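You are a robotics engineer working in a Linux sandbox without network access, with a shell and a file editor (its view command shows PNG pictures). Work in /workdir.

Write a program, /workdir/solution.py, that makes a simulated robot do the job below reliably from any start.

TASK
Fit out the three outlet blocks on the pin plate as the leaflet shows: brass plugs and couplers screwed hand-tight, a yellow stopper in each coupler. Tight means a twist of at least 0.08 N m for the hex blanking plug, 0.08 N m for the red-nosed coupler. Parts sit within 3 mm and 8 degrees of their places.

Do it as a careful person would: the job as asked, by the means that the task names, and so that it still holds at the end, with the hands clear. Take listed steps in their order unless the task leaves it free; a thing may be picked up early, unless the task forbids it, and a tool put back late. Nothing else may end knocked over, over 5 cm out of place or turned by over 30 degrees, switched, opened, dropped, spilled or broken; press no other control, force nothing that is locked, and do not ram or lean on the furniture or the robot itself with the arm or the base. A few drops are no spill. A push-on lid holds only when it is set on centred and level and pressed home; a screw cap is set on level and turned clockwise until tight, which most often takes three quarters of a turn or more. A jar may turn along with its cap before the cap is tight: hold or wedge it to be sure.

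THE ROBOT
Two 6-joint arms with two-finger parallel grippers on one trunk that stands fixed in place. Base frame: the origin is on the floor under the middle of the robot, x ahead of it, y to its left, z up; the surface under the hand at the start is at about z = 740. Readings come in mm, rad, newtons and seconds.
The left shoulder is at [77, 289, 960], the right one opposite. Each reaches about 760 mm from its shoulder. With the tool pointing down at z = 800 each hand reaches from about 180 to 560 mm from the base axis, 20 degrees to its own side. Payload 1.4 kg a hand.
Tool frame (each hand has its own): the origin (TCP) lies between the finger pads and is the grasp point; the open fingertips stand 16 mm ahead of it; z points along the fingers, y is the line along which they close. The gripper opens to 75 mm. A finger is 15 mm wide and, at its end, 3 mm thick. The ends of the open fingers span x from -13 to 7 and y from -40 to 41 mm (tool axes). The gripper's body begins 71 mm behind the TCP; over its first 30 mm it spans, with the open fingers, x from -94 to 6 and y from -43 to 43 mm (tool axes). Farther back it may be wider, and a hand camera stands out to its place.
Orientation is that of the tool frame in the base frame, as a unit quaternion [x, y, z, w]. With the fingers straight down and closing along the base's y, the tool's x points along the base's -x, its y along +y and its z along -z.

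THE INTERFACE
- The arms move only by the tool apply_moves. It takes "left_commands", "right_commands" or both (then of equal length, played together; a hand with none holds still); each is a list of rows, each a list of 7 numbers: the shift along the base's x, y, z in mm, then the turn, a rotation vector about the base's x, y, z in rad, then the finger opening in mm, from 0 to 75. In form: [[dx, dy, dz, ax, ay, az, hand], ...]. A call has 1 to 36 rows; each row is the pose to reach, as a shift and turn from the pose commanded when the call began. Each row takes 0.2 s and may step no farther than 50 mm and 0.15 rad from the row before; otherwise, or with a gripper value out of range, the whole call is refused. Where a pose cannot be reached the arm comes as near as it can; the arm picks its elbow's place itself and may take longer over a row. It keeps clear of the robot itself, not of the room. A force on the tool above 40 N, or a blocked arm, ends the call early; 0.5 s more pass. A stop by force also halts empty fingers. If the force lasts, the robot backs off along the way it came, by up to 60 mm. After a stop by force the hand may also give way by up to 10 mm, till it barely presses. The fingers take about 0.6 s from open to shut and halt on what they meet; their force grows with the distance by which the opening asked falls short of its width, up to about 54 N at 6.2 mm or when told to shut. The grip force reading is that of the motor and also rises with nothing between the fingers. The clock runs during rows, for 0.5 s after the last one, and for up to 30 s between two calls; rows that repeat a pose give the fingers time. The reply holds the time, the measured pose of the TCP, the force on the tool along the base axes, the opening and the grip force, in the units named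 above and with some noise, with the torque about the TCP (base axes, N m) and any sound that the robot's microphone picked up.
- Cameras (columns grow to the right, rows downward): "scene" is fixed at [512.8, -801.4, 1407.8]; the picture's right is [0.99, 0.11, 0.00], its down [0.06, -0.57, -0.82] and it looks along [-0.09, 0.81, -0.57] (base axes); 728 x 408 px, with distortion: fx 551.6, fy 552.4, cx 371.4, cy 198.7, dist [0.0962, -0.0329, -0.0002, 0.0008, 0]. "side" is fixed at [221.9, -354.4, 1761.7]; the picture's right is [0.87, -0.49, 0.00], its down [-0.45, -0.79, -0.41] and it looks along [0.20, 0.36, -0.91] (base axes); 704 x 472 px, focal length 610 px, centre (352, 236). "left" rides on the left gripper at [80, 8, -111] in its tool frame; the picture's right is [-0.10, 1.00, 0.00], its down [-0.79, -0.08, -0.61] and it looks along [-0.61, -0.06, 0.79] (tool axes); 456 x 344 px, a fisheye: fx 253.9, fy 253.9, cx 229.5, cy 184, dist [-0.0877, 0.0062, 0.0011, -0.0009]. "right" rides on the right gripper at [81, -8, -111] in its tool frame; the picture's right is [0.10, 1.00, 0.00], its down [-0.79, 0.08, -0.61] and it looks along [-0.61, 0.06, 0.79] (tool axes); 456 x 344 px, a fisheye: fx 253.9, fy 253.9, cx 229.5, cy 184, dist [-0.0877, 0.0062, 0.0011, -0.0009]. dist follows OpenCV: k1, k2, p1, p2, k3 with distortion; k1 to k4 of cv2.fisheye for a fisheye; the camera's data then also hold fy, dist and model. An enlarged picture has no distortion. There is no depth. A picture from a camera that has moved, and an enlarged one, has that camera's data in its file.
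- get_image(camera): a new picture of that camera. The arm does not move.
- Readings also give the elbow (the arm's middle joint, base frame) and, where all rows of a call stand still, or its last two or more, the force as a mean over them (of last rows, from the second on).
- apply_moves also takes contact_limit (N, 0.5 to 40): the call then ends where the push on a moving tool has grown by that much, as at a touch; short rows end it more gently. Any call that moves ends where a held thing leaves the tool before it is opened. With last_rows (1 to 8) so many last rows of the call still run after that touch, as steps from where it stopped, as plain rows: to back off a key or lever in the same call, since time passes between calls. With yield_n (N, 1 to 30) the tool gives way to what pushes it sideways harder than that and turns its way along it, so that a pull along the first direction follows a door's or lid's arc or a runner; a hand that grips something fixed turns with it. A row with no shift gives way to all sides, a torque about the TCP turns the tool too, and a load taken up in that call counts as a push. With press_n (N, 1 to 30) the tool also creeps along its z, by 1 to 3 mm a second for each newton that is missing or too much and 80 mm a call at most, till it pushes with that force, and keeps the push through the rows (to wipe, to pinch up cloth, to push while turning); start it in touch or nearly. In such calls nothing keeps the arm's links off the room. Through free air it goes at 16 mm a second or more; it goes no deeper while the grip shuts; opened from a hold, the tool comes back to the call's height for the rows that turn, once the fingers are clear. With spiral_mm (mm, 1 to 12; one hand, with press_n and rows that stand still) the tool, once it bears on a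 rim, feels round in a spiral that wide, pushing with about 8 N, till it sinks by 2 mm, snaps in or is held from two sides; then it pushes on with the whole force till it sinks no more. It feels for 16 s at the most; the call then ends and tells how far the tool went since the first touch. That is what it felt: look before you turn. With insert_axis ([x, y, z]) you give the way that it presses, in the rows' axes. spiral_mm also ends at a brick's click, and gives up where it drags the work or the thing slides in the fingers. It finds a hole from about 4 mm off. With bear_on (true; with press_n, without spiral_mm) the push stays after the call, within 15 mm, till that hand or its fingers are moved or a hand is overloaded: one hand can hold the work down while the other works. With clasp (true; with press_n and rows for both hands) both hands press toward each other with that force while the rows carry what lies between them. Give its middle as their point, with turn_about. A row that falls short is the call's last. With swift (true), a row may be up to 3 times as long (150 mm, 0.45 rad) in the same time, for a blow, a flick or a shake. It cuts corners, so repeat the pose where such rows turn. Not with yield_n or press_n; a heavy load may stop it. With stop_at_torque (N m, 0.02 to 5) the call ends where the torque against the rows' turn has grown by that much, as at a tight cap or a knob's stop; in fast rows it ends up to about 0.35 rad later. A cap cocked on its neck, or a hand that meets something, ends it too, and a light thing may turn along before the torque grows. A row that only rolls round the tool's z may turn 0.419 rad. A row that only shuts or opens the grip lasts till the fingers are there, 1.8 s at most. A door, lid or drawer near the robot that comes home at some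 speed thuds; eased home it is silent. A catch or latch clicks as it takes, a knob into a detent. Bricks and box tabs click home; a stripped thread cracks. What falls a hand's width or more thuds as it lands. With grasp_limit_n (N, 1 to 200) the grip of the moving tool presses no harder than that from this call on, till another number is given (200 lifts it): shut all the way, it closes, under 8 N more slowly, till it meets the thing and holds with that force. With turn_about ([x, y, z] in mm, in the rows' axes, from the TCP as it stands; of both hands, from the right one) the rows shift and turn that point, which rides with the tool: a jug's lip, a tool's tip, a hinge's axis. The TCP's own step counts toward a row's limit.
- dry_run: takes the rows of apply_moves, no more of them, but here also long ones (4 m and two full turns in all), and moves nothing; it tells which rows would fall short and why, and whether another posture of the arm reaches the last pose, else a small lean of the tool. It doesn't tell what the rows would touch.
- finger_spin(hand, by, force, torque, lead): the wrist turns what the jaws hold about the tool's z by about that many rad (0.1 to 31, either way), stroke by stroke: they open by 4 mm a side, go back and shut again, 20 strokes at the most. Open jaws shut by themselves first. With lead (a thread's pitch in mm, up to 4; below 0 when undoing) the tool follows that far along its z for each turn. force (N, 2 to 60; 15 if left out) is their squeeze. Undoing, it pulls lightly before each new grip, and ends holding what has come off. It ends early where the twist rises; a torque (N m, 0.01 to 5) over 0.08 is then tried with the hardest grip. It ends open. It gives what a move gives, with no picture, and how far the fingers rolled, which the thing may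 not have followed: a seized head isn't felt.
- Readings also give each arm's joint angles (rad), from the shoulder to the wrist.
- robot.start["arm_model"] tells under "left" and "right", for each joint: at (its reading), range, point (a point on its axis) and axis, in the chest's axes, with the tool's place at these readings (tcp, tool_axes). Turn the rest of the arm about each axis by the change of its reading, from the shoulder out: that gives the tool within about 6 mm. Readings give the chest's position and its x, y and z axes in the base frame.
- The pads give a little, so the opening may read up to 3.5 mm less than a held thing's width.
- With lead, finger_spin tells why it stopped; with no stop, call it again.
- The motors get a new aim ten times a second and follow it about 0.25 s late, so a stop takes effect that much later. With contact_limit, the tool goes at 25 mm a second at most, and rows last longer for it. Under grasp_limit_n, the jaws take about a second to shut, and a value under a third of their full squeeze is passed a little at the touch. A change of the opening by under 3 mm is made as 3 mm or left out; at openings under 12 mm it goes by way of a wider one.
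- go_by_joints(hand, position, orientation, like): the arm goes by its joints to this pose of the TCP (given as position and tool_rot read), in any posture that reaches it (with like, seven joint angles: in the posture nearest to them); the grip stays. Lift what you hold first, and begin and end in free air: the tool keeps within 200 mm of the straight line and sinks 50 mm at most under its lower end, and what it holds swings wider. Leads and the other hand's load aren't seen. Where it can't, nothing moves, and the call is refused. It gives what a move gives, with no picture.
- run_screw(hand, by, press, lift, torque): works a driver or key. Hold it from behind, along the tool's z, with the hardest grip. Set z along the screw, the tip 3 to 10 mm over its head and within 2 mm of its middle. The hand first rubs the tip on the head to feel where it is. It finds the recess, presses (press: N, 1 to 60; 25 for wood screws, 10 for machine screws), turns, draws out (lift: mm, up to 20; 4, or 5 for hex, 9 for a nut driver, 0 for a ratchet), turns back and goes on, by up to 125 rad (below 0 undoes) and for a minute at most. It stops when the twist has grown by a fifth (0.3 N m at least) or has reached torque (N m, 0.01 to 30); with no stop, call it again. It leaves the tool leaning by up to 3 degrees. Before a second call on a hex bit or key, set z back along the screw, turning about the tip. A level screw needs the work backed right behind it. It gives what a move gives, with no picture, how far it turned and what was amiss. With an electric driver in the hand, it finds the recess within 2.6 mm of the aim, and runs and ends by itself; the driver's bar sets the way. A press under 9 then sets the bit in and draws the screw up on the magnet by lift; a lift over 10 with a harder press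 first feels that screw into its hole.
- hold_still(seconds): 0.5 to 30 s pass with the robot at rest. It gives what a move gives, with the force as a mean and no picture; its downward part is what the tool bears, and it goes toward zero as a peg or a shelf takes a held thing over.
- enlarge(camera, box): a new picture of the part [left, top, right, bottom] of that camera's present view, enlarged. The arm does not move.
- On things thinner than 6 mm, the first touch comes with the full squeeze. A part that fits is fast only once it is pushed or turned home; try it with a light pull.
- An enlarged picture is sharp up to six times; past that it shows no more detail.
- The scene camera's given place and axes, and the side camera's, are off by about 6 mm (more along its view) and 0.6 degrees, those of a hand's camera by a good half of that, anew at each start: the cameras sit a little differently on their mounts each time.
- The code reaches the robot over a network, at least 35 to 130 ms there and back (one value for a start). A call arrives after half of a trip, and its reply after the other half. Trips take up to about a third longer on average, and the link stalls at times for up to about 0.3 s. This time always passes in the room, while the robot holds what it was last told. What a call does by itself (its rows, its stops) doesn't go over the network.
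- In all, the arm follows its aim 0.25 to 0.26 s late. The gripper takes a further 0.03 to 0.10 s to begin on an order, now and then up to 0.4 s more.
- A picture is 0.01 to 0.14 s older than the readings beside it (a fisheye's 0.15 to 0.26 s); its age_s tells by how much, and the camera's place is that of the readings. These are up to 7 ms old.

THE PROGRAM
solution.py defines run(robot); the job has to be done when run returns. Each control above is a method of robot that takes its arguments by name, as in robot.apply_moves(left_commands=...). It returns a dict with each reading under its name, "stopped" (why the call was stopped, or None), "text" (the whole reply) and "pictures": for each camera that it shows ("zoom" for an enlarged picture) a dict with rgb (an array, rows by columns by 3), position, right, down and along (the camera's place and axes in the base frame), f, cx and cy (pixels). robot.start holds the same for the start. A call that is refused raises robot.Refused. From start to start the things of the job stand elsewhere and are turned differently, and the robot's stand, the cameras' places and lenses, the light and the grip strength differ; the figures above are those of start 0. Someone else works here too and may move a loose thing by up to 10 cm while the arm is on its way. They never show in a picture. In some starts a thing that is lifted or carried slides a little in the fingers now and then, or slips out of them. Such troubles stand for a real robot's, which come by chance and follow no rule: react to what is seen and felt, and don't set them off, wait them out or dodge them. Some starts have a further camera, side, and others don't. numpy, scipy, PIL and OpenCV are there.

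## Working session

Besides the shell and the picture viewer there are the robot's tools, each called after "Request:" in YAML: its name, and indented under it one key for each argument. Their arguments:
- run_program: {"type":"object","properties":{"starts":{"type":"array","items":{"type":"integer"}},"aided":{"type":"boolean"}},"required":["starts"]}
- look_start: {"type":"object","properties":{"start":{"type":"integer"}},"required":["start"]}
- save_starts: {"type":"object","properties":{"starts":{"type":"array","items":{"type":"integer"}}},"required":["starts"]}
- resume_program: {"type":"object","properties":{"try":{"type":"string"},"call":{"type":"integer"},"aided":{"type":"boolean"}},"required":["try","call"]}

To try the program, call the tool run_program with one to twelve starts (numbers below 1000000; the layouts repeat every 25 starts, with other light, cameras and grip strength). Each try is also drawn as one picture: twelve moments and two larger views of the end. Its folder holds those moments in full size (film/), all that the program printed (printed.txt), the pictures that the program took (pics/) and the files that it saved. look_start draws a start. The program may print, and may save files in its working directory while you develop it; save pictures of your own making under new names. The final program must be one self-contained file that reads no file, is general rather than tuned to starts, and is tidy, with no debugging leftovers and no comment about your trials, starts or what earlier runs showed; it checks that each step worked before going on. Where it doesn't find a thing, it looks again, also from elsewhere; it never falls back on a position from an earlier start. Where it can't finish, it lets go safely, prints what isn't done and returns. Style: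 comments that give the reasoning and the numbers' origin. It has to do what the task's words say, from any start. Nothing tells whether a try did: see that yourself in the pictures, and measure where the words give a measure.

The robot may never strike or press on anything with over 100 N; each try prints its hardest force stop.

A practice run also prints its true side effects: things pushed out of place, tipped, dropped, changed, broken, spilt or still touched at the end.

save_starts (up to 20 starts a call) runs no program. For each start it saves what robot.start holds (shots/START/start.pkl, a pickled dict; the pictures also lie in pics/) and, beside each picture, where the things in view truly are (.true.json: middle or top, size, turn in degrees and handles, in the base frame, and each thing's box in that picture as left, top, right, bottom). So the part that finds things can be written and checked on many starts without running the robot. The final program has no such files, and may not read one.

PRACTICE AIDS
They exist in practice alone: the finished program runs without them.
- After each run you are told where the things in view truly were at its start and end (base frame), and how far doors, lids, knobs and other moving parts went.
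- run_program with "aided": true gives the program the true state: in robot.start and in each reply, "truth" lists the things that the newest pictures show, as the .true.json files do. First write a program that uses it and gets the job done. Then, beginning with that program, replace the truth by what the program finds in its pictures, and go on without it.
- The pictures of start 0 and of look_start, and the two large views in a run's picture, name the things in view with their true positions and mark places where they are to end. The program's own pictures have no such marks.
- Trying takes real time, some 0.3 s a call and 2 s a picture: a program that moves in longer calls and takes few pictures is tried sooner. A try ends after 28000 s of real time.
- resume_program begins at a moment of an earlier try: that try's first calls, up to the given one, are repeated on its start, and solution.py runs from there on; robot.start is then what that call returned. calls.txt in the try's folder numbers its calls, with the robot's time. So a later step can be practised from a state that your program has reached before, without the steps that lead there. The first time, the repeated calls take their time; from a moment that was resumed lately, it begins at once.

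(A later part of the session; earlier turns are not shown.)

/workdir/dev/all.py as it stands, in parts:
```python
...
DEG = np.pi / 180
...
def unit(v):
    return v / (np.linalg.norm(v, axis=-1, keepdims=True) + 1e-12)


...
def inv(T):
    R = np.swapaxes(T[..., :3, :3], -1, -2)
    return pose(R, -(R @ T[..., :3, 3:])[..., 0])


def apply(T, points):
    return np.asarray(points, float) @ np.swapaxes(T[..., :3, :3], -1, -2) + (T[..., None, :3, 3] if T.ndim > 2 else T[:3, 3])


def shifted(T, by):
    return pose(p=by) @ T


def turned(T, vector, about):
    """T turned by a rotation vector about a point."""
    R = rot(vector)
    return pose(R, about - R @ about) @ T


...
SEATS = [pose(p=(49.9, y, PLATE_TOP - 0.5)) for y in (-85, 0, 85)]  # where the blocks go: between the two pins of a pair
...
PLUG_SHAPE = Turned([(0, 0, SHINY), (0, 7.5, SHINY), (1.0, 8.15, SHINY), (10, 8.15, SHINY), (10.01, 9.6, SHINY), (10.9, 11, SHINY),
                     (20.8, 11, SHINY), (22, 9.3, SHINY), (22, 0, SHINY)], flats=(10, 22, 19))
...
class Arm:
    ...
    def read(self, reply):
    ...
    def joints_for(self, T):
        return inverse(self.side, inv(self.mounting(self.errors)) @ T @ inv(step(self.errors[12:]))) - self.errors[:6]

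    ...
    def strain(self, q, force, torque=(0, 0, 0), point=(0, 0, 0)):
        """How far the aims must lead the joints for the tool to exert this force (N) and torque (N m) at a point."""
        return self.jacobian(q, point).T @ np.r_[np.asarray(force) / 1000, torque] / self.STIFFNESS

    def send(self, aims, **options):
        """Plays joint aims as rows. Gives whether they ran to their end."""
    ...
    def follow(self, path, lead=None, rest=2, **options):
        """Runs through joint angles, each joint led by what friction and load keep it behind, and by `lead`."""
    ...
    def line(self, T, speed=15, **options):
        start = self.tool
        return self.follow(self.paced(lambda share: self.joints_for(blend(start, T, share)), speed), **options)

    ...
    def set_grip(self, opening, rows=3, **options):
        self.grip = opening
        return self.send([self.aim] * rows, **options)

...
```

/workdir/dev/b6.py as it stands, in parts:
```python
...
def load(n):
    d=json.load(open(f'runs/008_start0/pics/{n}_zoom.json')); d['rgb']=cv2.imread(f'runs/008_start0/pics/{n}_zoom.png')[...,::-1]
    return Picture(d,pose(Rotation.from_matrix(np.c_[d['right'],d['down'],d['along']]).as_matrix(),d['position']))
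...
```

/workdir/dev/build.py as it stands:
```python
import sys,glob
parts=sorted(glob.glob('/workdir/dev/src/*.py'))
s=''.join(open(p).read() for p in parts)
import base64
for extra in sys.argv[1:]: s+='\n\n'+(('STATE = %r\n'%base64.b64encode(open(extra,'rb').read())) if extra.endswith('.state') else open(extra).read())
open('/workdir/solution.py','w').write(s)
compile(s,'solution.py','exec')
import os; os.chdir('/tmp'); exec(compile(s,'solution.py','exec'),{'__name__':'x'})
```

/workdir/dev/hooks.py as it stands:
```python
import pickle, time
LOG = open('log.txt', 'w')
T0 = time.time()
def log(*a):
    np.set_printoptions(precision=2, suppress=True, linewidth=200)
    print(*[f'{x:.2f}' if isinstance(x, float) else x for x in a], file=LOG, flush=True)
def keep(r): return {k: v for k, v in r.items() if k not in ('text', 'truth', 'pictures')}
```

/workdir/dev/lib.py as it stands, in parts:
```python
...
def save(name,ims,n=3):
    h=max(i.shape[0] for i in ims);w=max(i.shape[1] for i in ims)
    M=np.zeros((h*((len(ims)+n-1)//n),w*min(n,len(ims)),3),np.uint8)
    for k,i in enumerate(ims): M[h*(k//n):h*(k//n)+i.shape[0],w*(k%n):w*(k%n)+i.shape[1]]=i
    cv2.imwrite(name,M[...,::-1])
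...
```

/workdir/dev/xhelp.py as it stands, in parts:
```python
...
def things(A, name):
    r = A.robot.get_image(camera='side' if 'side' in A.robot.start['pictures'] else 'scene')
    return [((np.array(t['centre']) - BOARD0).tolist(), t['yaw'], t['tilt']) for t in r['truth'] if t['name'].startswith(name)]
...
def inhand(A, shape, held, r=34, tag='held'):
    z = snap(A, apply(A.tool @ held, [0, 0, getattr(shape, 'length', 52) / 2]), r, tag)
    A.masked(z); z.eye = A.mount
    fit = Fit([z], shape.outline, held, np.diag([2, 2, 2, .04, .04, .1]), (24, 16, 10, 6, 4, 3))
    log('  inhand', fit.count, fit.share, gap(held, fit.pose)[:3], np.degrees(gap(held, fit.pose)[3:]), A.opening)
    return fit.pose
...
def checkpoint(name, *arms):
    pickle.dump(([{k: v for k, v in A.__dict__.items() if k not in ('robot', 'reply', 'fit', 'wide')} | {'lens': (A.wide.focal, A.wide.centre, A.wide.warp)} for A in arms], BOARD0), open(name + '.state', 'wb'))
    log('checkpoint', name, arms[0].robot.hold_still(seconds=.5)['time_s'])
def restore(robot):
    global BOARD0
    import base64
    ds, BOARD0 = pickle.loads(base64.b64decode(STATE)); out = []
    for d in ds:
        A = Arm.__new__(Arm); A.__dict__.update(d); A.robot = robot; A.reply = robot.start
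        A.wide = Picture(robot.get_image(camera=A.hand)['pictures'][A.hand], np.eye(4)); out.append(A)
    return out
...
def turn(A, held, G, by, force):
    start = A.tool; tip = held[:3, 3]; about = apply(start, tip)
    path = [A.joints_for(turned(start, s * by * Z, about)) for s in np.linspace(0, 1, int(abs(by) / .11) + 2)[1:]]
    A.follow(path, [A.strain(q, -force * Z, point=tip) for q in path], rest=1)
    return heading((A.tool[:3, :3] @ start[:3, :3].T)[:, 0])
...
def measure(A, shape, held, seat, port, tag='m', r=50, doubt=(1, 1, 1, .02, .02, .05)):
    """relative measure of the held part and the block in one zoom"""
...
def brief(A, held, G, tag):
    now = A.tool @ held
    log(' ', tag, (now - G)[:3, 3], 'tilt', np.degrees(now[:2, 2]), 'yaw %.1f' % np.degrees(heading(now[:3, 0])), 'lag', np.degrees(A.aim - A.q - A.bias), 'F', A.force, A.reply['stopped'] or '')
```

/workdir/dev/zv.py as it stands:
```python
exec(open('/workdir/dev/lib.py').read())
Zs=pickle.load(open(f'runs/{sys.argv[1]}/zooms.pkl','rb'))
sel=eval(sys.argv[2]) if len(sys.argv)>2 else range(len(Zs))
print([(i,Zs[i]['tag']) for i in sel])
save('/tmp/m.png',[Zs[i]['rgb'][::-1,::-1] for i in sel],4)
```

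View /tmp/m.png

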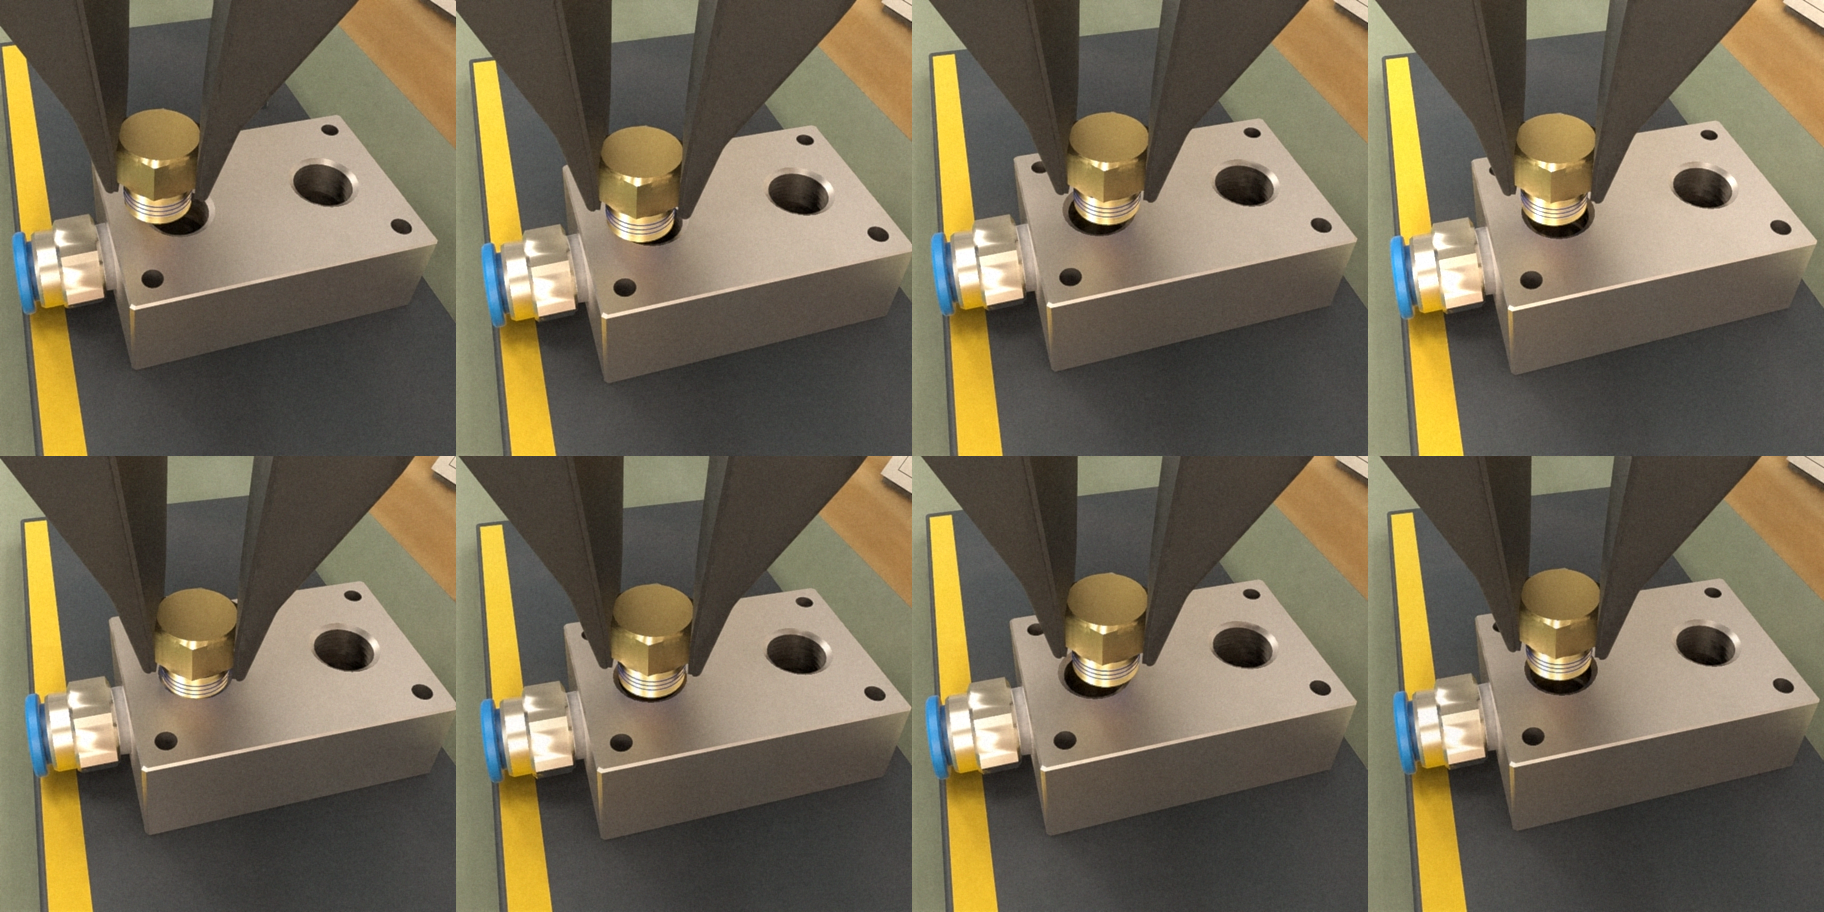

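```bash
cd /workdir && grep -n "101.4" runs/016_start0/calls.txt; cat > dev/e8.py <<'E'
def lean_on(A, q, force, tip, rows=3):
    aim = q + A.bias + A.strain(q, force, point=tip)
    A.send(list(np.linspace(A.aim, aim, rows + 1)[1:]) + [aim])
def run(robot):
    L, R = restore(robot); held, G = R.held, R.G
    held = inhand(R, PLUG_SHAPE, held, 24); tip = held[:3, 3]
    for off, N in [((3, 0), 3), ((0, 3), 3), ((-3, 0), 3), ((0, -3), 3), ((3, 3), 5), ((-3, 3), 5), ((-3, -3), 5), ((3, -3), 5)]:
        log('offset', off, N)
        goal = shifted(G, (*off, 0)) @ inv(held)
        R.line(shifted(goal, (0, 0, 14)), 8)
        R.line(shifted(goal, (0, 0, -1)), 4); brief(R, held, G, 'down')
        lean_on(R, R.joints_for(shifted(goal, (0, 0, -1))), -N * Z, tip); brief(R, held, G, 'press')
        for attempt in range(3):
            h2 = measure(R, PLUG_SHAPE, held, SEATS[1], G[:3, 3], doubt=(.3, .3, .3, .005, .005, .02)); brief(R, h2, G, 'SEEN')
            now = R.tool @ h2
            if now[2, 3] < G[2, 3] - 2: break
            way = unit((G - now)[:3, 3] * [1, 1, 0]); q = R.joints_for(shifted(G, -2 * Z) @ inv(h2))
            for f in (.2, .4, .6, .8, 1, 1.2):
                lean_on(R, q, -N * Z + f * N * way, tip); brief(R, h2, G, '  slide %.1f' % f)
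                at = (R.tool @ h2 - G)[:3, 3]
                if at[2] < -2 or at @ way > 1.5: break
E
python3 dev/build.py dev/hooks.py dev/xhelp.py runs/016_start0/hover.state dev/e8.py
```

```text
69:69 101.4 s hold_still
```

Request:
resume_program:
  try: "016_start0"
  call: 69
  aided: true

```text
start 0: the program ran to its end; ended at 179 s after 66 calls; force stops 0; side effects: ob plug2 is still touched; picture: runs/017_start0/film.png
truly, at the start (base frame, mm): twin-port outlet block middle [468.0, 235.0, 765.0], turned 0.0 degrees; yellow dust stopper middle [225.0, -190.0, 749.0], turned -95.0 degrees; twin-port outlet block middle [468.0, 322.0, 765.0], turned 0.0 degrees; yellow dust stopper middle [310.0, -195.0, 761.0], turned -90.0 degrees; twin-port outlet block middle [267.0, 216.0, 765.0], turned 33.0 degrees; yellow dust stopper middle [310.0, -250.0, 761.0], turned -90.0 degrees; hex blanking plug middle [544.0, -7.0, 763.0], turned 80.0 degrees; red-nosed coupler middle [551.0, -169.0, 760.0], turned 86.0 degrees; hex blanking plug middle [532.0, -111.0, 763.0], turned 153.0 degrees; red-nosed coupler middle [480.0, -195.0, 777.0], turned -90.0 degrees; hex blanking plug middle [395.0, -250.0, 763.0], turned -90.0 degrees; red-nosed coupler middle [527.0, -251.0, 762.0], turned -11.0 degrees; outlet parts board middle [395.0, 35.0, 749.0], turned -90.0 degrees; pin plate middle [437.0, 35.0, 762.0], turned -90.0 degrees; outlet block leaflet middle [730.0, 12.0, 873.0], turned -83.0 degrees
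truly, at the end (base frame, mm): twin-port outlet block middle [432.0, 35.0, 777.0], turned 0.0 degrees; yellow dust stopper middle [225.0, -190.0, 749.0], turned -95.0 degrees; twin-port outlet block middle [468.0, 322.0, 765.0], turned 0.0 degrees; yellow dust stopper middle [310.0, -195.0, 761.0], turned -90.0 degrees; twin-port outlet block middle [267.0, 216.0, 765.0], turned 33.0 degrees; yellow dust stopper middle [310.0, -250.0, 761.0], turned -90.0 degrees; hex blanking plug middle [544.0, -7.0, 763.0], turned 80.0 degrees; red-nosed coupler middle [552.0, -169.0, 760.0], turned 85.0 degrees; hex blanking plug middle [532.0, -111.0, 763.0], turned 153.0 degrees; red-nosed coupler middle [480.0, -195.0, 777.0], turned -90.0 degrees; hex blanking plug middle [424.0, 34.0, 797.0], turned -21.0 degrees; red-nosed coupler middle [527.0, -251.0, 762.0], turned -12.0 degrees; pin plate middle [437.0, 35.0, 762.0], turned -90.0 degrees; outlet parts board middle [395.0, 35.0, 749.0], turned -90.0 degrees; outlet block leaflet middle [730.0, 12.0, 873.0], turned -83.0 degrees
```

```bash
cd /workdir && cat runs/017_start0/log.txt | cut -c1-130; python3 dev/zv.py 017_start0 "list(range(1,min(13,len(Zs))))"
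```

```text
  inhand 46 0.57 [ 0.27  0.03 -0.32] [0.12 0.06 1.67] 17.80
offset (3, 0) 3
  down [ 4.67 -1.62 -0.22] tilt [0.09 0.19] yaw 70.2 lag [ 0.1  -0.89  1.08 -0.98 -0.28  0.1 ] F [2.29 1.76 1.77] 
  press [ 4.36 -1.27 -0.84] tilt [-0.04  0.18] yaw 69.9 lag [ 0.16  0.87  0.97 -0.03 -0.15  0.11] F [-3.  -2.7  2.8] 
    see m part 54 0.69 [-0.02  0.1   0.09] [ 0.1  -0.04  0.88] block True 108 1.00 [-1.12  0.88  0.84]
  SEEN [ 3.18 -0.41  0.09] tilt [-0.01  0.17] yaw 70.5 lag [ 0.16  0.87  0.97 -0.03 -0.15  0.11] F [-3.  -2.7  2.8] 
    slide 0.2 [ 3.24  0.05 -0.12] tilt [-0.3 -0.2] yaw 70.4 lag [ 0.39  0.95  1.36  0.66 -0.39  0.7 ] F [ 1.3 -0.1  3.8] 
    slide 0.4 [ 3.07  0.04 -0.18] tilt [-0.41 -0.22] yaw 70.0 lag [ 0.51  1.23  1.    1.65 -1.03  0.41] F [1.5 1.  4.7] 
    slide 0.6 [-1.09 -1.08 -2.73] tilt [0.32 0.13] yaw 70.0 lag [ 0.55  1.26  0.59  2.02 -1.33  0.49] F [1.7 0.1 3. ] 
    see m part 23 0.29 [ 0.3  -0.03  0.24] [-0.01  0.01  0.23] block True 67 0.63 [ 0.6   0.54 -0.37]
  SEEN [-0.32 -0.4  -2.96] tilt [0.38 0.48] yaw 69.5 lag [ 0.55  1.26  0.59  2.02 -1.33  0.49] F [1.7 0.1 3. ] 
offset (0, 3) 3
  down [ 0.53  0.13 -2.46] tilt [0.1  0.34] yaw 69.8 lag [ 0.35 -0.68  0.18 -0.38 -0.5   0.44] F [ 1.86  0.91 -0.85] 
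  press [ 0.87 -0.34 -2.84] tilt [-0.16  0.29] yaw 69.8 lag [ 0.23  1.32 -0.34  0.88 -0.3   0.11] F [-0.4 -1.   0.1] 
    see m part 23 0.29 [0.31 0.02 0.26] [ 0.02 -0.05 -0.39] block True 106 1.00 [-0.85  0.36 -0.72]
  SEEN [-0.06  0.01 -3.36] tilt [0.26 0.96] yaw 69.3 lag [ 0.23  1.32 -0.34  0.88 -0.3   0.11] F [-0.4 -1.   0.1] 
offset (-3, 0) 3
  down [-4.25 -2.87 -0.77] tilt [0.2 0.3] yaw 69.8 lag [ 0.25  0.88 -0.11 -0.55 -0.45  0.3 ] F [-3.02 -3.09  0.79] 
  press [-4.13 -3.85 -1.1 ] tilt [0.22 0.44] yaw 69.8 lag [ 0.18  1.4  -0.08  0.18 -0.16  0.05] F [2.  1.6 4.9] 
    see m part 47 0.59 [0.51 0.01 0.16] [ 0.02 -0.    0.69] block True 109 1.00 [-1.92  0.25  1.08]
  SEEN [-5.7  -2.93  0.17] tilt [-0.22 -0.06] yaw 70.5 lag [ 0.18  1.4  -0.08  0.18 -0.16  0.05] F [2.  1.6 4.9] 
    slide 0.2 [ 1.07 -0.52 -1.66] tilt [-0.25  0.4 ] yaw 70.3 lag [-0.15  0.83  0.84 -0.96 -0.27  0.15] F [-1.9 -1.1 -0.2] 
    slide 0.4 [ 2.05 -0.38 -3.17] tilt [-0.36  0.17] yaw 70.2 lag [-0.11  0.77  0.32 -1.23 -0.03  0.02] F [-0.3  0.8  4.1] 
    see m part 30 0.38 [0.22 0.05 0.32] [ 0.04 -0.08 -0.69] block True 106 1.00 [-1.91  0.5  -0.15]
  SEEN [ 0.02 -0.17 -3.16] tilt [-0.36  0.15] yaw 68.4 lag [-0.11  0.77  0.32 -1.23 -0.03  0.02] F [-0.3  0.8  4.1] 
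offset (0, -3) 3
  down [ 1.62 -4.71  0.2 ] tilt [-0.11  0.2 ] yaw 69.7 lag [-0.01 -0.56  0.56 -0.58  0.01  0.19] F [ 1.2   0.77 -0.21] 
  press [ 0.67 -4.74 -0.25] tilt [-0.09  0.36] yaw 69.8 lag [ 0.07  1.07  0.72 -0.04 -0.31 -0.07] F [-3.2 -2.2  2.8] 
    see m part 56 0.73 [0.33 0.06 0.27] [ 0.07 -0.03  0.59] block True 101 1.00 [ 1.17 -0.11 -0.16]
  SEEN [ 1.98 -4.5  -0.13] tilt [-0.26  0.24] yaw 70.5 lag [ 0.07  1.07  0.72 -0.04 -0.31 -0.07] F [-3.2 -2.2  2.8] 
    slide 0.2 [ 0.99 -2.67  0.05] tilt [-0.12  0.09] yaw 70.2 lag [ 0.46  1.5   0.1  -0.02 -0.67  0.52] F [-1.8 -2.1  1.2] 
    slide 0.4 [-2.61  1.98 -0.44] tilt [0.05 0.02] yaw 70.4 lag [ 0.06  1.3   0.31 -0.35 -1.24  0.19] F [-2.  -1.   0.3] 
    see m part 56 0.72 [ 0.23 -0.    0.32] [ 0.04  0.01 -0.57] block True 108 1.00 [ 1.6  -2.2   0.22]
  SEEN [-0.91 -0.36 -0.17] tilt [-0.13  0.14] yaw 69.0 lag [ 0.06  1.3   0.31 -0.35 -1.24  0.19] F [-2.  -1.   0.3] 
    slide 0.2 [-0.31 -0.88 -0.03] tilt [0.09 0.04] yaw 69.3 lag [ 0.01  1.28  0.33 -0.78  0.07 -0.8 ] F [-0.1  0.1  5.9] 
    slide 0.4 [1.83 0.56 0.06] tilt [-0.29 -0.21] yaw 69.4 lag [-0.05  1.08  0.45 -1.32  0.25 -0.78] F [-1.1 -0.9  3.5] 
    see m part 53 0.70 [0.19 0.04 0.34] [ 0.05  0.01 -0.38] block False 5 0.05 [0. 0. 0.]
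  SEEN [1.78 0.54 0.08] tilt [-0.28 -0.21] yaw 69.6 lag [-0.05  1.08  0.45 -1.32  0.25 -0.78] F [-1.1 -0.9  3.5] 
    slide 0.2 [ 0.65  0.67 -0.42] tilt [-0.3 -0.2] yaw 69.9 lag [ 0.08  1.48  0.34  1.5  -0.33  0.03] F [-2.8 -2.6  2.2] 
    slide 0.4 [ 0.47  0.63 -0.28] tilt [-0.13 -0.23] yaw 70.0 lag [ 0.21  1.46  0.68  2.11 -0.46  0.21] F [2.1 1.1 3. ] 
    slide 0.6 [-1.72 -0.75 -0.24] tilt [0.22 0.29] yaw 70.0 lag [ 0.19  1.49  0.94  2.27 -0.91  0.32] F [2.4 0.8 5.7] 
offset (3, 3) 5
  down [2.45 1.9  0.48] tilt [0.42 0.3 ] yaw 70.0 lag [-0.07  0.28  1.34 -1.48 -0.27 -0.29] F [-1.6  -0.87  0.9 ] 
  press [ 2.39  1.87 -0.37] tilt [0.32 0.24] yaw 70.2 lag [ 0.08  1.59  1.49 -0.27  0.07  0.21] F [ 1.  -0.2  5. ] 
    see m part 55 0.73 [0.19 0.11 0.35] [ 0.09 -0.04 -0.74] block True 108 0.99 [-0.74  1.27 -0.03]
  SEEN [ 1.65  3.39 -0.05] tilt [0.29 0.09] yaw 69.5 lag [ 0.08  1.59  1.49 -0.27  0.07  0.21] F [ 1.  -0.2  5. ] 
    slide 0.2 [ 3.32  1.23 -0.36] tilt [-0.37 -0.33] yaw 69.8 lag [-0.01  1.68  1.87  1.9   0.46 -0.07] F [3.1 2.8 5.5] 
    slide 0.4 [ 2.75 -0.2  -0.5 ] tilt [-0.47  0.03] yaw 69.9 lag [-0.21  2.01  1.64  3.37  0.56  0.02] F [0.3 1.4 6. ] 
    slide 0.6 [ 1.02 -5.36 -2.95] tilt [0.21 0.91] yaw 69.7 lag [-0.14  1.87  1.84  3.93  0.77  0.13] F [1.5 2.5 5. ] 
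    see m part 21 0.27 [ 0.52 -0.03  0.69] [-0.03  0.03  0.06] block False 17 0.17 [0. 0. 0.]
  SEEN [ 1.26 -5.08 -2.61] tilt [0.12 1.03] yaw 70.5 lag [-0.14  1.87  1.84  3.93  0.77  0.13] F [1.5 2.5 5. ] 
offset (-3, 3) 5
  down [-3.07  2.83 -0.46] tilt [ 0.07 -0.01] yaw 69.6 lag [ 0.17  0.65  0.37 -0.37 -0.33 -0.01] F [ 0.35 -0.14  2.  ] 
  press [-2.81  1.68 -0.66] tilt [0.16 0.24] yaw 69.9 lag [ 0.11  1.6   1.36 -0.02 -0.04  0.05] F [-1.1 -0.6  3. ] 
    see m part 53 0.69 [ 0.88 -0.03  0.53] [-0.08  0.07 -0.07] block True 115 1.00 [-1.12  0.29  0.18]
  SEEN [-3.59  2.81  0.06] tilt [0.14 0.27] yaw 69.4 lag [ 0.11  1.6   1.36 -0.02 -0.04  0.05] F [-1.1 -0.6  3. ] 
    slide 0.2 [-1.77  1.4   0.01] tilt [0.01 0.25] yaw 69.7 lag [-0.67  1.81  1.24 -0.34  0.81 -0.88] F [-1.3  0.3  6.5] 
    slide 0.4 [ 2.95 -3.   -2.68] tilt [-0.47  0.55] yaw 69.8 lag [-0.52  1.61  0.89 -0.09  1.48 -0.45] F [-0.2  1.6  4.4] 
    see m part 23 0.28 [ 0.02 -0.17 -0.05] [ 0.08 -0.11  0.62] block False 2 0.02 [0. 0. 0.]
  SEEN [ 2.8  -3.86 -3.26] tilt [-0.38  0.33] yaw 70.5 lag [-0.52  1.61  0.89 -0.09  1.48 -0.45] F [-0.2  1.6  4.4] 
offset (-3, -3) 5
  down [-3.67 -4.78 -0.21] tilt [0.12 0.13] yaw 70.1 lag [-0.06  0.94 -0.1  -0.37 -0.3  -0.24] F [-0.53 -0.62  1.52] 
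  press [-4.28 -4.88 -0.63] tilt [0.19 0.44] yaw 70.1 lag [-0.    1.85  0.86  0.05 -0.16  0.06] F [0.4 0.8 7.2] 
    see m part 20 0.25 [ 0.04 -0.17 -0.01] [ 0.   -0.08  0.85] block True 108 1.00 [-1.26  0.33  0.41]
  SEEN [-5.29 -4.55 -0.22] tilt [-0.03  0.31] yaw 70.9 lag [-0.    1.85  0.86  0.05 -0.16  0.06] F [0.4 0.8 7.2] 
    slide 0.2 [-4.81 -3.98  0.05] tilt [0.8  0.88] yaw 70.3 lag [-0.08  2.13  0.33 -2.33 -0.09  0.02] F [-1.3 -1.3  8.7] 
    slide 0.4 [-3.78 -3.25  0.13] tilt [0.62 0.75] yaw 70.2 lag [-0.08  1.95  0.22 -3.69 -0.14 -0.11] F [-2.  -2.   5.2] 
    slide 0.6 [ 1.    1.17 -2.83] tilt [-0.23 -0.01] yaw 70.1 lag [-0.11  1.3   0.26 -3.78 -0.16 -0.44] F [-1.4 -0.6  2.4] 
    see m part 31 0.39 [ 0.32 -0.08  0.63] [ 0.02 -0.27 -0.09] block True 106 0.99 [-0.81 -1.14 -1.33]
  SEEN [ 0.21  0.12 -3.54] tilt [-0.32  0.33] yaw 69.5 lag [-0.11  1.3   0.26 -3.78 -0.16 -0.44] F [-1.4 -0.6  2.4] 
offset (3, -3) 5
  down [ 3.46 -3.13 -0.01] tilt [0.01 0.18] yaw 70.0 lag [-0.18 -0.77  0.9  -0.81 -0.48 -0.35] F [1.35 1.23 0.1 ] 
  press [ 3.16 -3.22 -1.36] tilt [-0.19  0.03] yaw 70.1 lag [-0.02  1.96  0.48  0.86 -0.08  0.09] F [-0.2  0.8  5.9] 
    see m part 52 0.67 [0.58 0.08 0.48] [-0.06  0.04 -0.14] block True 104 0.99 [1.15 1.04 1.  ]
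  SEEN [ 4.46 -1.54  0.14] tilt [-0.27 -0.09] yaw 69.7 lag [-0.02  1.96  0.48  0.86 -0.08  0.09] F [-0.2  0.8  5.9] 
    slide 0.2 [ 3.93 -0.8   0.12] tilt [-0.24 -0.16] yaw 70.0 lag [ 0.67  1.54  2.07  0.82 -0.84  0.57] F [3.9 1.1 7.3] 
    slide 0.4 [ 3.6  -0.91 -0.04] tilt [-0.38 -0.15] yaw 70.0 lag [ 0.92  1.86  1.66  2.   -1.91  0.77] F [ 3.3 -0.1  7.1] 
    slide 0.6 [-1.46  0.15 -2.73] tilt [0.15 0.06] yaw 70.2 lag [ 0.84  2.01  1.03  2.94 -2.71  0.83] F [3.9 0.3 3.9] 
    see m part 28 0.36 [ 0.49 -0.12  0.68] [ 0.02 -0.17 -0.13] block True 97 0.90 [ 1.18 -0.26 -0.29]
  SEEN [-0.2  -0.37 -2.85] tilt [0.37 0.1 ] yaw 70.1 lag [ 0.84  2.01  1.03  2.94 -2.71  0.83] F [3.9 0.3 3.9] 
[(1, 'm'), (2, 'm'), (3, 'm'), (4, 'm'), (5, 'm'), (6, 'm'), (7, 'm'), (8, 'm'), (9, 'm'), (10, 'm'), (11, 'm'), (12, 'm')]
```

```bash
cd /workdir && python3 - <<'E'
exec(open('/workdir/dev/lib.py').read())
Zs=pickle.load(open('runs/017_start0/zooms.pkl','rb'))
save('/tmp/m.png',[cv2.resize(Zs[i]['rgb'][::-1,::-1][90:290,60:260],None,fx=2,fy=2,interpolation=cv2.INTER_CUBIC) for i in (1,2,3,5,6,7,8,10)],4)
E
```

```text
(no output)
```

View /tmp/m.png

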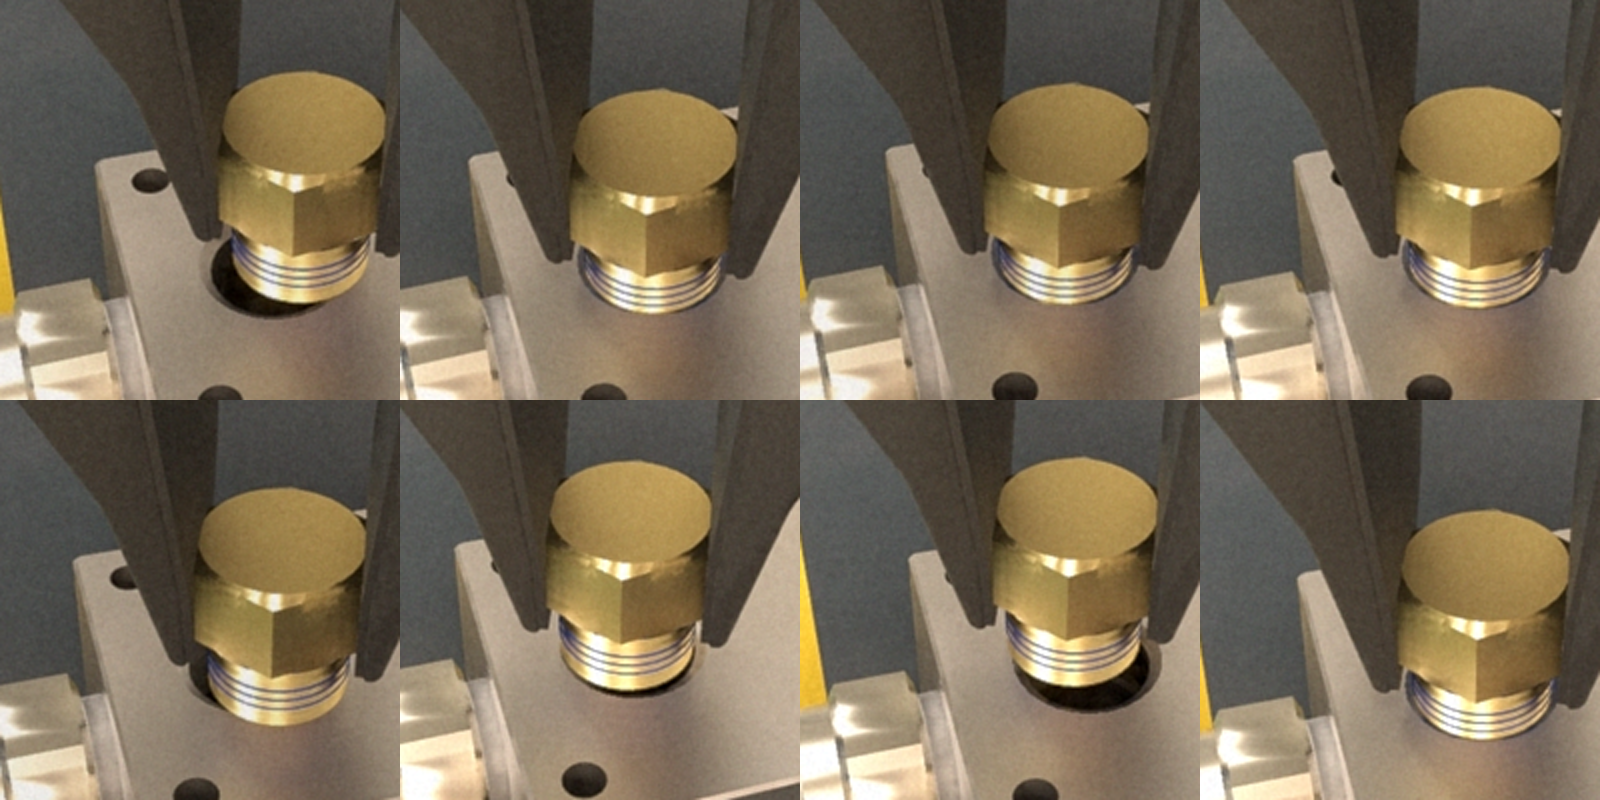

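```bash
cd /workdir && cat >> dev/xhelp.py <<'E'
def lean_on(A, q, force, tip, rows=3):
    aim = q + A.bias + A.strain(q, force, point=tip)
    A.send(list(np.linspace(A.aim, aim, rows + 1)[1:]) + [aim])
def loosen(A, s=2.5): A.doubt[12:, 12:] += np.diag(np.r_[s, s, s * .5, np.full(3, s * .25 * DEG)] ** 2)
def seek(R, shape, held, G, seat, N=4):
    tip = held[:3, 3]; goal = G @ inv(held)
    R.line(shifted(goal, (0, 0, -1)), 4); brief(R, held, G, 'down')
    lean_on(R, R.joints_for(shifted(goal, (0, 0, -1))), -N * Z, tip); brief(R, held, G, 'press')
    for attempt in range(6):
        loosen(R); h2 = measure(R, shape, held, seat, G[:3, 3], doubt=(.3, .3, .3, .005, .005, .02)); brief(R, h2, G, 'SEEN')
        now = R.tool @ h2
        if now[2, 3] < G[2, 3] - 2: return True
        way = unit((G - now)[:3, 3] * [1, 1, 0]); q = R.joints_for(shifted(G, -2 * Z) @ inv(h2))
        for f in (.3, .45, .6, .75, .9, 1.2):
            lean_on(R, q, -N * Z + f * N * way, tip); brief(R, h2, G, '  slide %.1f' % f)
            at = (R.tool @ h2 - G)[:3, 3]
            if at[2] < -2 or at @ way > 1.5: break
        lean_on(R, R.q, -N * Z, tip)
def sounds(A): return [l for l in A.reply['text'].split('\n') if 'sound' in l or 'heard' in l or 'hear' in l]
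E
cat > dev/e9.py <<'E'
def run(robot):
    L, R = restore(robot); held, G = R.held, R.G
    held = inhand(R, PLUG_SHAPE, held, 24); tip = held[:3, 3]
    R.line(shifted(turned(G, 40 * DEG * Z, G[:3, 3]) @ inv(held), (0, 0, 10)), 8); G = turned(G, 40 * DEG * Z, G[:3, 3])
    log(np.degrees(R.q))
    seek(R, PLUG_SHAPE, held, G, SEATS[1]); R.held, R.G = held, G
    checkpoint('sunk', L, R)
    for k in range(6):
        t = turn(R, held, G, -30 * DEG, 4); brief(R, held, G, 'turn %.1f' % np.degrees(t)); log(sounds(R), R.torque, np.degrees(R.q))
        loosen(R); h2 = measure(R, PLUG_SHAPE, held, SEATS[1], G[:3, 3], doubt=(.3, .3, .3, .005, .005, .02)); brief(R, h2, G, 'SEEN')
    checkpoint('turned', L, R)
    lean_on(R, R.q, 2 * Z, tip); brief(R, held, G, 'pull 2')
    loosen(R); h2 = measure(R, PLUG_SHAPE, held, SEATS[1], G[:3, 3], doubt=(.3, .3, .3, .005, .005, .02)); brief(R, h2, G, 'SEEN')
    lean_on(R, R.q, 5 * Z, tip); brief(R, held, G, 'pull 5')
    loosen(R); h2 = measure(R, PLUG_SHAPE, held, SEATS[1], G[:3, 3], doubt=(.3, .3, .3, .005, .005, .02)); brief(R, h2, G, 'SEEN')
E
python3 dev/build.py dev/hooks.py dev/xhelp.py runs/016_start0/hover.state dev/e9.py
```

```text
(no output)
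```

Request:
resume_program:
  try: "016_start0"
  call: 69
  aided: true

```text
start 0: the program ran to its end; ended at 131 s after 26 calls; force stops 0; side effects: ob plug2 is still touched; picture: runs/018_start0/film.png
truly, at the start (base frame, mm): twin-port outlet block middle [468.0, 235.0, 765.0], turned 0.0 degrees; yellow dust stopper middle [225.0, -190.0, 749.0], turned -95.0 degrees; twin-port outlet block middle [468.0, 322.0, 765.0], turned 0.0 degrees; yellow dust stopper middle [310.0, -195.0, 761.0], turned -90.0 degrees; twin-port outlet block middle [267.0, 216.0, 765.0], turned 33.0 degrees; yellow dust stopper middle [310.0, -250.0, 761.0], turned -90.0 degrees; hex blanking plug middle [544.0, -7.0, 763.0], turned 80.0 degrees; red-nosed coupler middle [551.0, -169.0, 760.0], turned 86.0 degrees; hex blanking plug middle [532.0, -111.0, 763.0], turned 153.0 degrees; red-nosed coupler middle [480.0, -195.0, 777.0], turned -90.0 degrees; hex blanking plug middle [395.0, -250.0, 763.0], turned -90.0 degrees; red-nosed coupler middle [527.0, -251.0, 762.0], turned -11.0 degrees; outlet parts board middle [395.0, 35.0, 749.0], turned -90.0 degrees; pin plate middle [437.0, 35.0, 762.0], turned -90.0 degrees; outlet block leaflet middle [730.0, 12.0, 873.0], turned -83.0 degrees
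truly, at the end (base frame, mm): twin-port outlet block middle [433.0, 35.0, 778.0], turned -1.0 degrees; yellow dust stopper middle [225.0, -190.0, 749.0], turned -95.0 degrees; twin-port outlet block middle [468.0, 322.0, 765.0], turned 0.0 degrees; yellow dust stopper middle [310.0, -195.0, 761.0], turned -90.0 degrees; twin-port outlet block middle [267.0, 216.0, 765.0], turned 33.0 degrees; yellow dust stopper middle [310.0, -250.0, 761.0], turned -90.0 degrees; hex blanking plug middle [544.0, -7.0, 763.0], turned 80.0 degrees; red-nosed coupler middle [551.0, -169.0, 760.0], turned 86.0 degrees; hex blanking plug middle [532.0, -111.0, 763.0], turned 153.0 degrees; red-nosed coupler middle [480.0, -195.0, 777.0], turned -90.0 degrees; hex blanking plug middle [425.0, 35.0, 798.0], turned -160.0 degrees; red-nosed coupler middle [527.0, -251.0, 762.0], turned -12.0 degrees; pin plate middle [437.0, 35.0, 762.0], turned -90.0 degrees; outlet parts board middle [395.0, 35.0, 749.0], turned -90.0 degrees; outlet block leaflet middle [730.0, 12.0, 873.0], turned -83.0 degrees
```

```bash
cd /workdir && cat runs/018_start0/log.txt | cut -c1-130; python3 dev/zv.py 018_start0 "list(range(max(0,len(Zs)-8),len(Zs)))"; grep hold_still runs/018_start0/calls.txt
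```

```text
  inhand 45 0.55 [ 0.26  0.02 -0.31] [0.08 0.02 1.4 ] 17.80
[ 40.65  61.87  47.08  71.88  74.78 -69.52]
  down [ 0.08 -0.04 -1.21] tilt [ 0.27 -0.27] yaw 109.8 lag [ 0.01 -0.68  0.44 -0.34  0.07  0.3 ] F [ 2.17  2.05 -0.36] 
  press [-0.26 -0.4  -2.75] tilt [-0.05  0.34] yaw 110.2 lag [-0.08  1.17  0.8   0.14 -0.26  0.11] F [-2.  -2.2  2. ] 
    see m part 27 0.35 [0.1  0.02 0.13] [ 0.   -0.08  0.37] block True 126 0.93 [ 0.19 -0.24  0.17]
  SEEN [-0.03 -0.66 -2.47] tilt [-0.12  0.58] yaw 109.5 lag [-0.08  1.17  0.8   0.14 -0.26  0.11] F [-2.  -2.2  2. ] 
checkpoint sunk 114.90
  turn -29.2 [ 2.01 -0.11 -3.72] tilt [-0.2   0.28] yaw 79.9 lag [-0.04  0.77  0.89  0.6   0.23  0.51] F [1.1 1.7 3.1] 
[] [0.04 0.01 0.  ] [ 40.56  59.17  54.29  60.55  79.37 -39.33]
    see m part 29 0.38 [ 0.15 -0.01  0.1 ] [-0.01  0.    0.31] block True 110 1.00 [-2.01  0.24  0.03]
  SEEN [ 0.11  0.28 -3.6 ] tilt [-0.35  0.26] yaw 79.7 lag [-0.04  0.77  0.89  0.6   0.23  0.51] F [1.1 1.7 3.1] 
  turn -29.6 [ 3.15 -0.91 -4.05] tilt [-0.37  0.14] yaw 49.8 lag [0.05 0.82 0.99 0.54 0.31 0.39] F [1.7 0.2 2.6] 
[] [-0.07  0.09  0.07] [40.4  57.87 57.06 56.05 86.14 -9.95]
    see m part 29 0.38 [0.1  0.08 0.11] [ 0.02  0.07 -0.29] block True 71 0.97 [-3.05  0.93  0.34]
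  SEEN [ 0.07  0.22 -3.59] tilt [-0.31  0.05] yaw 50.2 lag [0.05 0.82 0.99 0.54 0.31 0.39] F [1.7 0.2 2.6] 
  turn -30.2 [ 2.6  -0.84 -4.27] tilt [-0.45 -0.11] yaw 20.2 lag [-0.05  2.07  0.18  1.25  0.51  0.35] F [-3.3 -1.4  4.8] 
[] [-0.12 -0.06  0.06] [40.39 57.78 57.27 56.55 93.36 19.21]
    see m part 27 0.34 [0.16 0.03 0.04] [0.   0.23 0.22] block True 74 1.00 [-2.43  0.87  0.48]
  SEEN [ 0.28  0.12 -3.75] tilt [-0.16 -0.02] yaw 20.7 lag [-0.05  2.07  0.18  1.25  0.51  0.35] F [-3.3 -1.4  4.8] 
  turn -30.0 [ 1.85 -0.53 -4.09] tilt [-0.59 -0.04] yaw -9.5 lag [0.06 1.94 0.53 0.86 0.36 0.54] F [-2.  -1.5  4.2] 
[] [-0.09  0.07  0.05] [40.63 59.28 54.14 62.39 99.48 48.8 ]
    see m part 27 0.34 [0.19 0.02 0.07] [-0.01  0.13  0.09] block True 83 1.00 [-1.59  0.47  0.1 ]
  SEEN [ 0.41 -0.12 -3.92] tilt [-0.34  0.12] yaw -9.1 lag [0.06 1.94 0.53 0.86 0.36 0.54] F [-2.  -1.5  4.2] 
  turn -30.0 [-1.59 -0.16 -3.64] tilt [0.  0.5] yaw -39.2 lag [-0.12  1.44  1.63 -0.76  0.44  0.36] F [-0.1  0.8  3.4] 
[] [ 0.19 -0.16  0.01] [ 41.03  63.19  46.23  74.02 102.54  79.49]
    see m part 31 0.39 [ 0.12 -0.04  0.11] [-0.04  0.1  -0.05] block True 70 1.00 [ 1.6  -0.1  -0.43]
  SEEN [ 0.08 -0.33 -3.97] tilt [0.11 0.41] yaw -39.0 lag [-0.12  1.44  1.63 -0.76  0.44  0.36] F [-0.1  0.8  3.4] 
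  turn -29.4 [-7.39  1.15 -2.19] tilt [0.7  1.04] yaw -68.4 lag [-0.46  2.25  0.23 -0.74 -0.52  0.56] F [-3.4 -1.9  3.4] 
[] [ 0.14 -0.33  0.03] [ 41.66  68.68  35.19  87.95 101.66 110.12]
    see m part 32 0.41 [0.19 0.01 0.1 ] [ 0.06 -0.05 -0.3 ] block True 90 0.99 [ 7.08 -1.69 -1.97]
  SEEN [-0.06 -0.42 -4.1 ] tilt [0.36 0.35] yaw -67.8 lag [-0.46  2.25  0.23 -0.74 -0.52  0.56] F [-3.4 -1.9  3.4] 
checkpoint turned 127.50
  pull 2 [-0.66 -0.29 -3.25] tilt [0.61 0.42] yaw -67.6 lag [ 0.04 -1.06  0.53 -0.57  0.17  0.05] F [-1.4 -0.6 -2. ] 
    see m part 27 0.35 [0.12 0.02 0.15] [ 0.03 -0.03 -0.06] block True 90 0.99 [ 0.44 -0.09 -1.09]
  SEEN [-0.04 -0.44 -4.18] tilt [0.3  0.33] yaw -67.6 lag [ 0.04 -1.06  0.53 -0.57  0.17  0.05] F [-1.4 -0.6 -2. ] 
  pull 5 [-0.75 -0.46 -2.52] tilt [0.1  0.19] yaw -67.6 lag [ 0.   -0.69 -2.63  1.31  0.2   0.08] F [-1.4 -1.3 -3.8] 
    see m part 30 0.39 [ 0.17 -0.    0.13] [ 0.12  0.   -0.26] block True 90 0.99 [ 0.7   0.16 -1.83]
  SEEN [-0.03 -0.5  -4.22] tilt [0.1  0.22] yaw -67.8 lag [ 0.   -0.69 -2.63  1.31  0.2   0.08] F [-1.4 -1.3 -3.8] 
[(2, 'm'), (3, 'm'), (4, 'm'), (5, 'm'), (6, 'm'), (7, 'm'), (8, 'm'), (9, 'm')]
47 75.0 s hold_still
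69 101.4 s hold_still
78 114.9 s hold_still
91 127.5 s hold_still
```

```bash
cd /workdir && cat > dev/e10.py <<'E'
def run(robot):
    L, R = restore(robot); held, G = R.held, R.G; tip = held[:3, 3]
    S = R.tool; about = apply(S, tip); by = -120 * DEG
    def path(sink): return [R.joints_for(shifted(turned(S, s * by * Z, about), -sink * Z)) for s in np.linspace(0, 1, 17)]
    sink = 0
    for k in range(20):
        P = path(sink)
        ok = R.follow(P[1:], [R.strain(q, -3 * Z, point=tip) for q in P[1:]], rest=1, stop_at_torque=.2)
        brief(R, held, G, 'turn %d' % k); log('     ', sounds(R), R.torque, R.opening, R.reply['right_gripper_force'], R.reply['time_s'])
        if k % 3 == 0 or not ok:
            loosen(R); h2 = measure(R, PLUG_SHAPE, held, SEATS[1], G[:3, 3], doubt=(2, .3, 2, .005, .005, .05)); brief(R, h2, G, 'SEEN')
            log(things(R, 'hex'))
        if not ok:
            log(R.reply['text']); break
        R.held = held
        if k in (8, 12): checkpoint('k%d' % k, L, R)
        sink += .445 + (k == 0)
        R.follow([P[-1]], rest=0); R.set_grip(34, 2)
        R.follow(path(sink)[-2::-1]); brief(R, held, G, 'back')
        R.set_grip(0, 2, grasp_limit_n=20); brief(R, held, G, 'shut'); log('     ', R.opening, R.reply['right_gripper_force'], R.reply['time_s'])
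    checkpoint('tight', L, R)
E
python3 dev/build.py dev/hooks.py dev/xhelp.py runs/018_start0/sunk.state dev/e10.py
```

```text
(no output)
```

Request:
resume_program:
  try: "018_start0"
  call: 78
  aided: true

```text
start 0: the program ran to its end; ended at 242 s after 58 calls; force stops 0; side effects: ob plug2 is still touched; picture: runs/019_start0/film.png
truly, at the start (base frame, mm): twin-port outlet block middle [468.0, 235.0, 765.0], turned 0.0 degrees; yellow dust stopper middle [225.0, -190.0, 749.0], turned -95.0 degrees; twin-port outlet block middle [468.0, 322.0, 765.0], turned 0.0 degrees; yellow dust stopper middle [310.0, -195.0, 761.0], turned -90.0 degrees; twin-port outlet block middle [267.0, 216.0, 765.0], turned 33.0 degrees; yellow dust stopper middle [310.0, -250.0, 761.0], turned -90.0 degrees; hex blanking plug middle [544.0, -7.0, 763.0], turned 80.0 degrees; red-nosed coupler middle [551.0, -169.0, 760.0], turned 86.0 degrees; hex blanking plug middle [532.0, -111.0, 763.0], turned 153.0 degrees; red-nosed coupler middle [480.0, -195.0, 777.0], turned -90.0 degrees; hex blanking plug middle [395.0, -250.0, 763.0], turned -90.0 degrees; red-nosed coupler middle [527.0, -251.0, 762.0], turned -11.0 degrees; outlet parts board middle [395.0, 35.0, 749.0], turned -90.0 degrees; pin plate middle [437.0, 35.0, 762.0], turned -90.0 degrees; outlet block leaflet middle [730.0, 12.0, 873.0], turned -83.0 degrees
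truly, at the end (base frame, mm): twin-port outlet block middle [433.0, 35.0, 776.0], turned -1.0 degrees; yellow dust stopper middle [225.0, -190.0, 749.0], turned -95.0 degrees; twin-port outlet block middle [468.0, 322.0, 765.0], turned 0.0 degrees; yellow dust stopper middle [310.0, -195.0, 761.0], turned -90.0 degrees; twin-port outlet block middle [267.0, 216.0, 765.0], turned 33.0 degrees; yellow dust stopper middle [310.0, -250.0, 761.0], turned -90.0 degrees; hex blanking plug middle [544.0, -7.0, 763.0], turned 80.0 degrees; red-nosed coupler middle [552.0, -169.0, 760.0], turned 85.0 degrees; hex blanking plug middle [532.0, -111.0, 763.0], turned 153.0 degrees; red-nosed coupler middle [480.0, -195.0, 777.0], turned -90.0 degrees; hex blanking plug middle [425.0, 35.0, 793.0], turned 16.0 degrees; red-nosed coupler middle [527.0, -251.0, 762.0], turned -12.0 degrees; pin plate middle [437.0, 35.0, 762.0], turned -90.0 degrees; outlet parts board middle [395.0, 35.0, 749.0], turned -90.0 degrees; outlet block leaflet middle [730.0, 12.0, 873.0], turned -83.0 degrees
```

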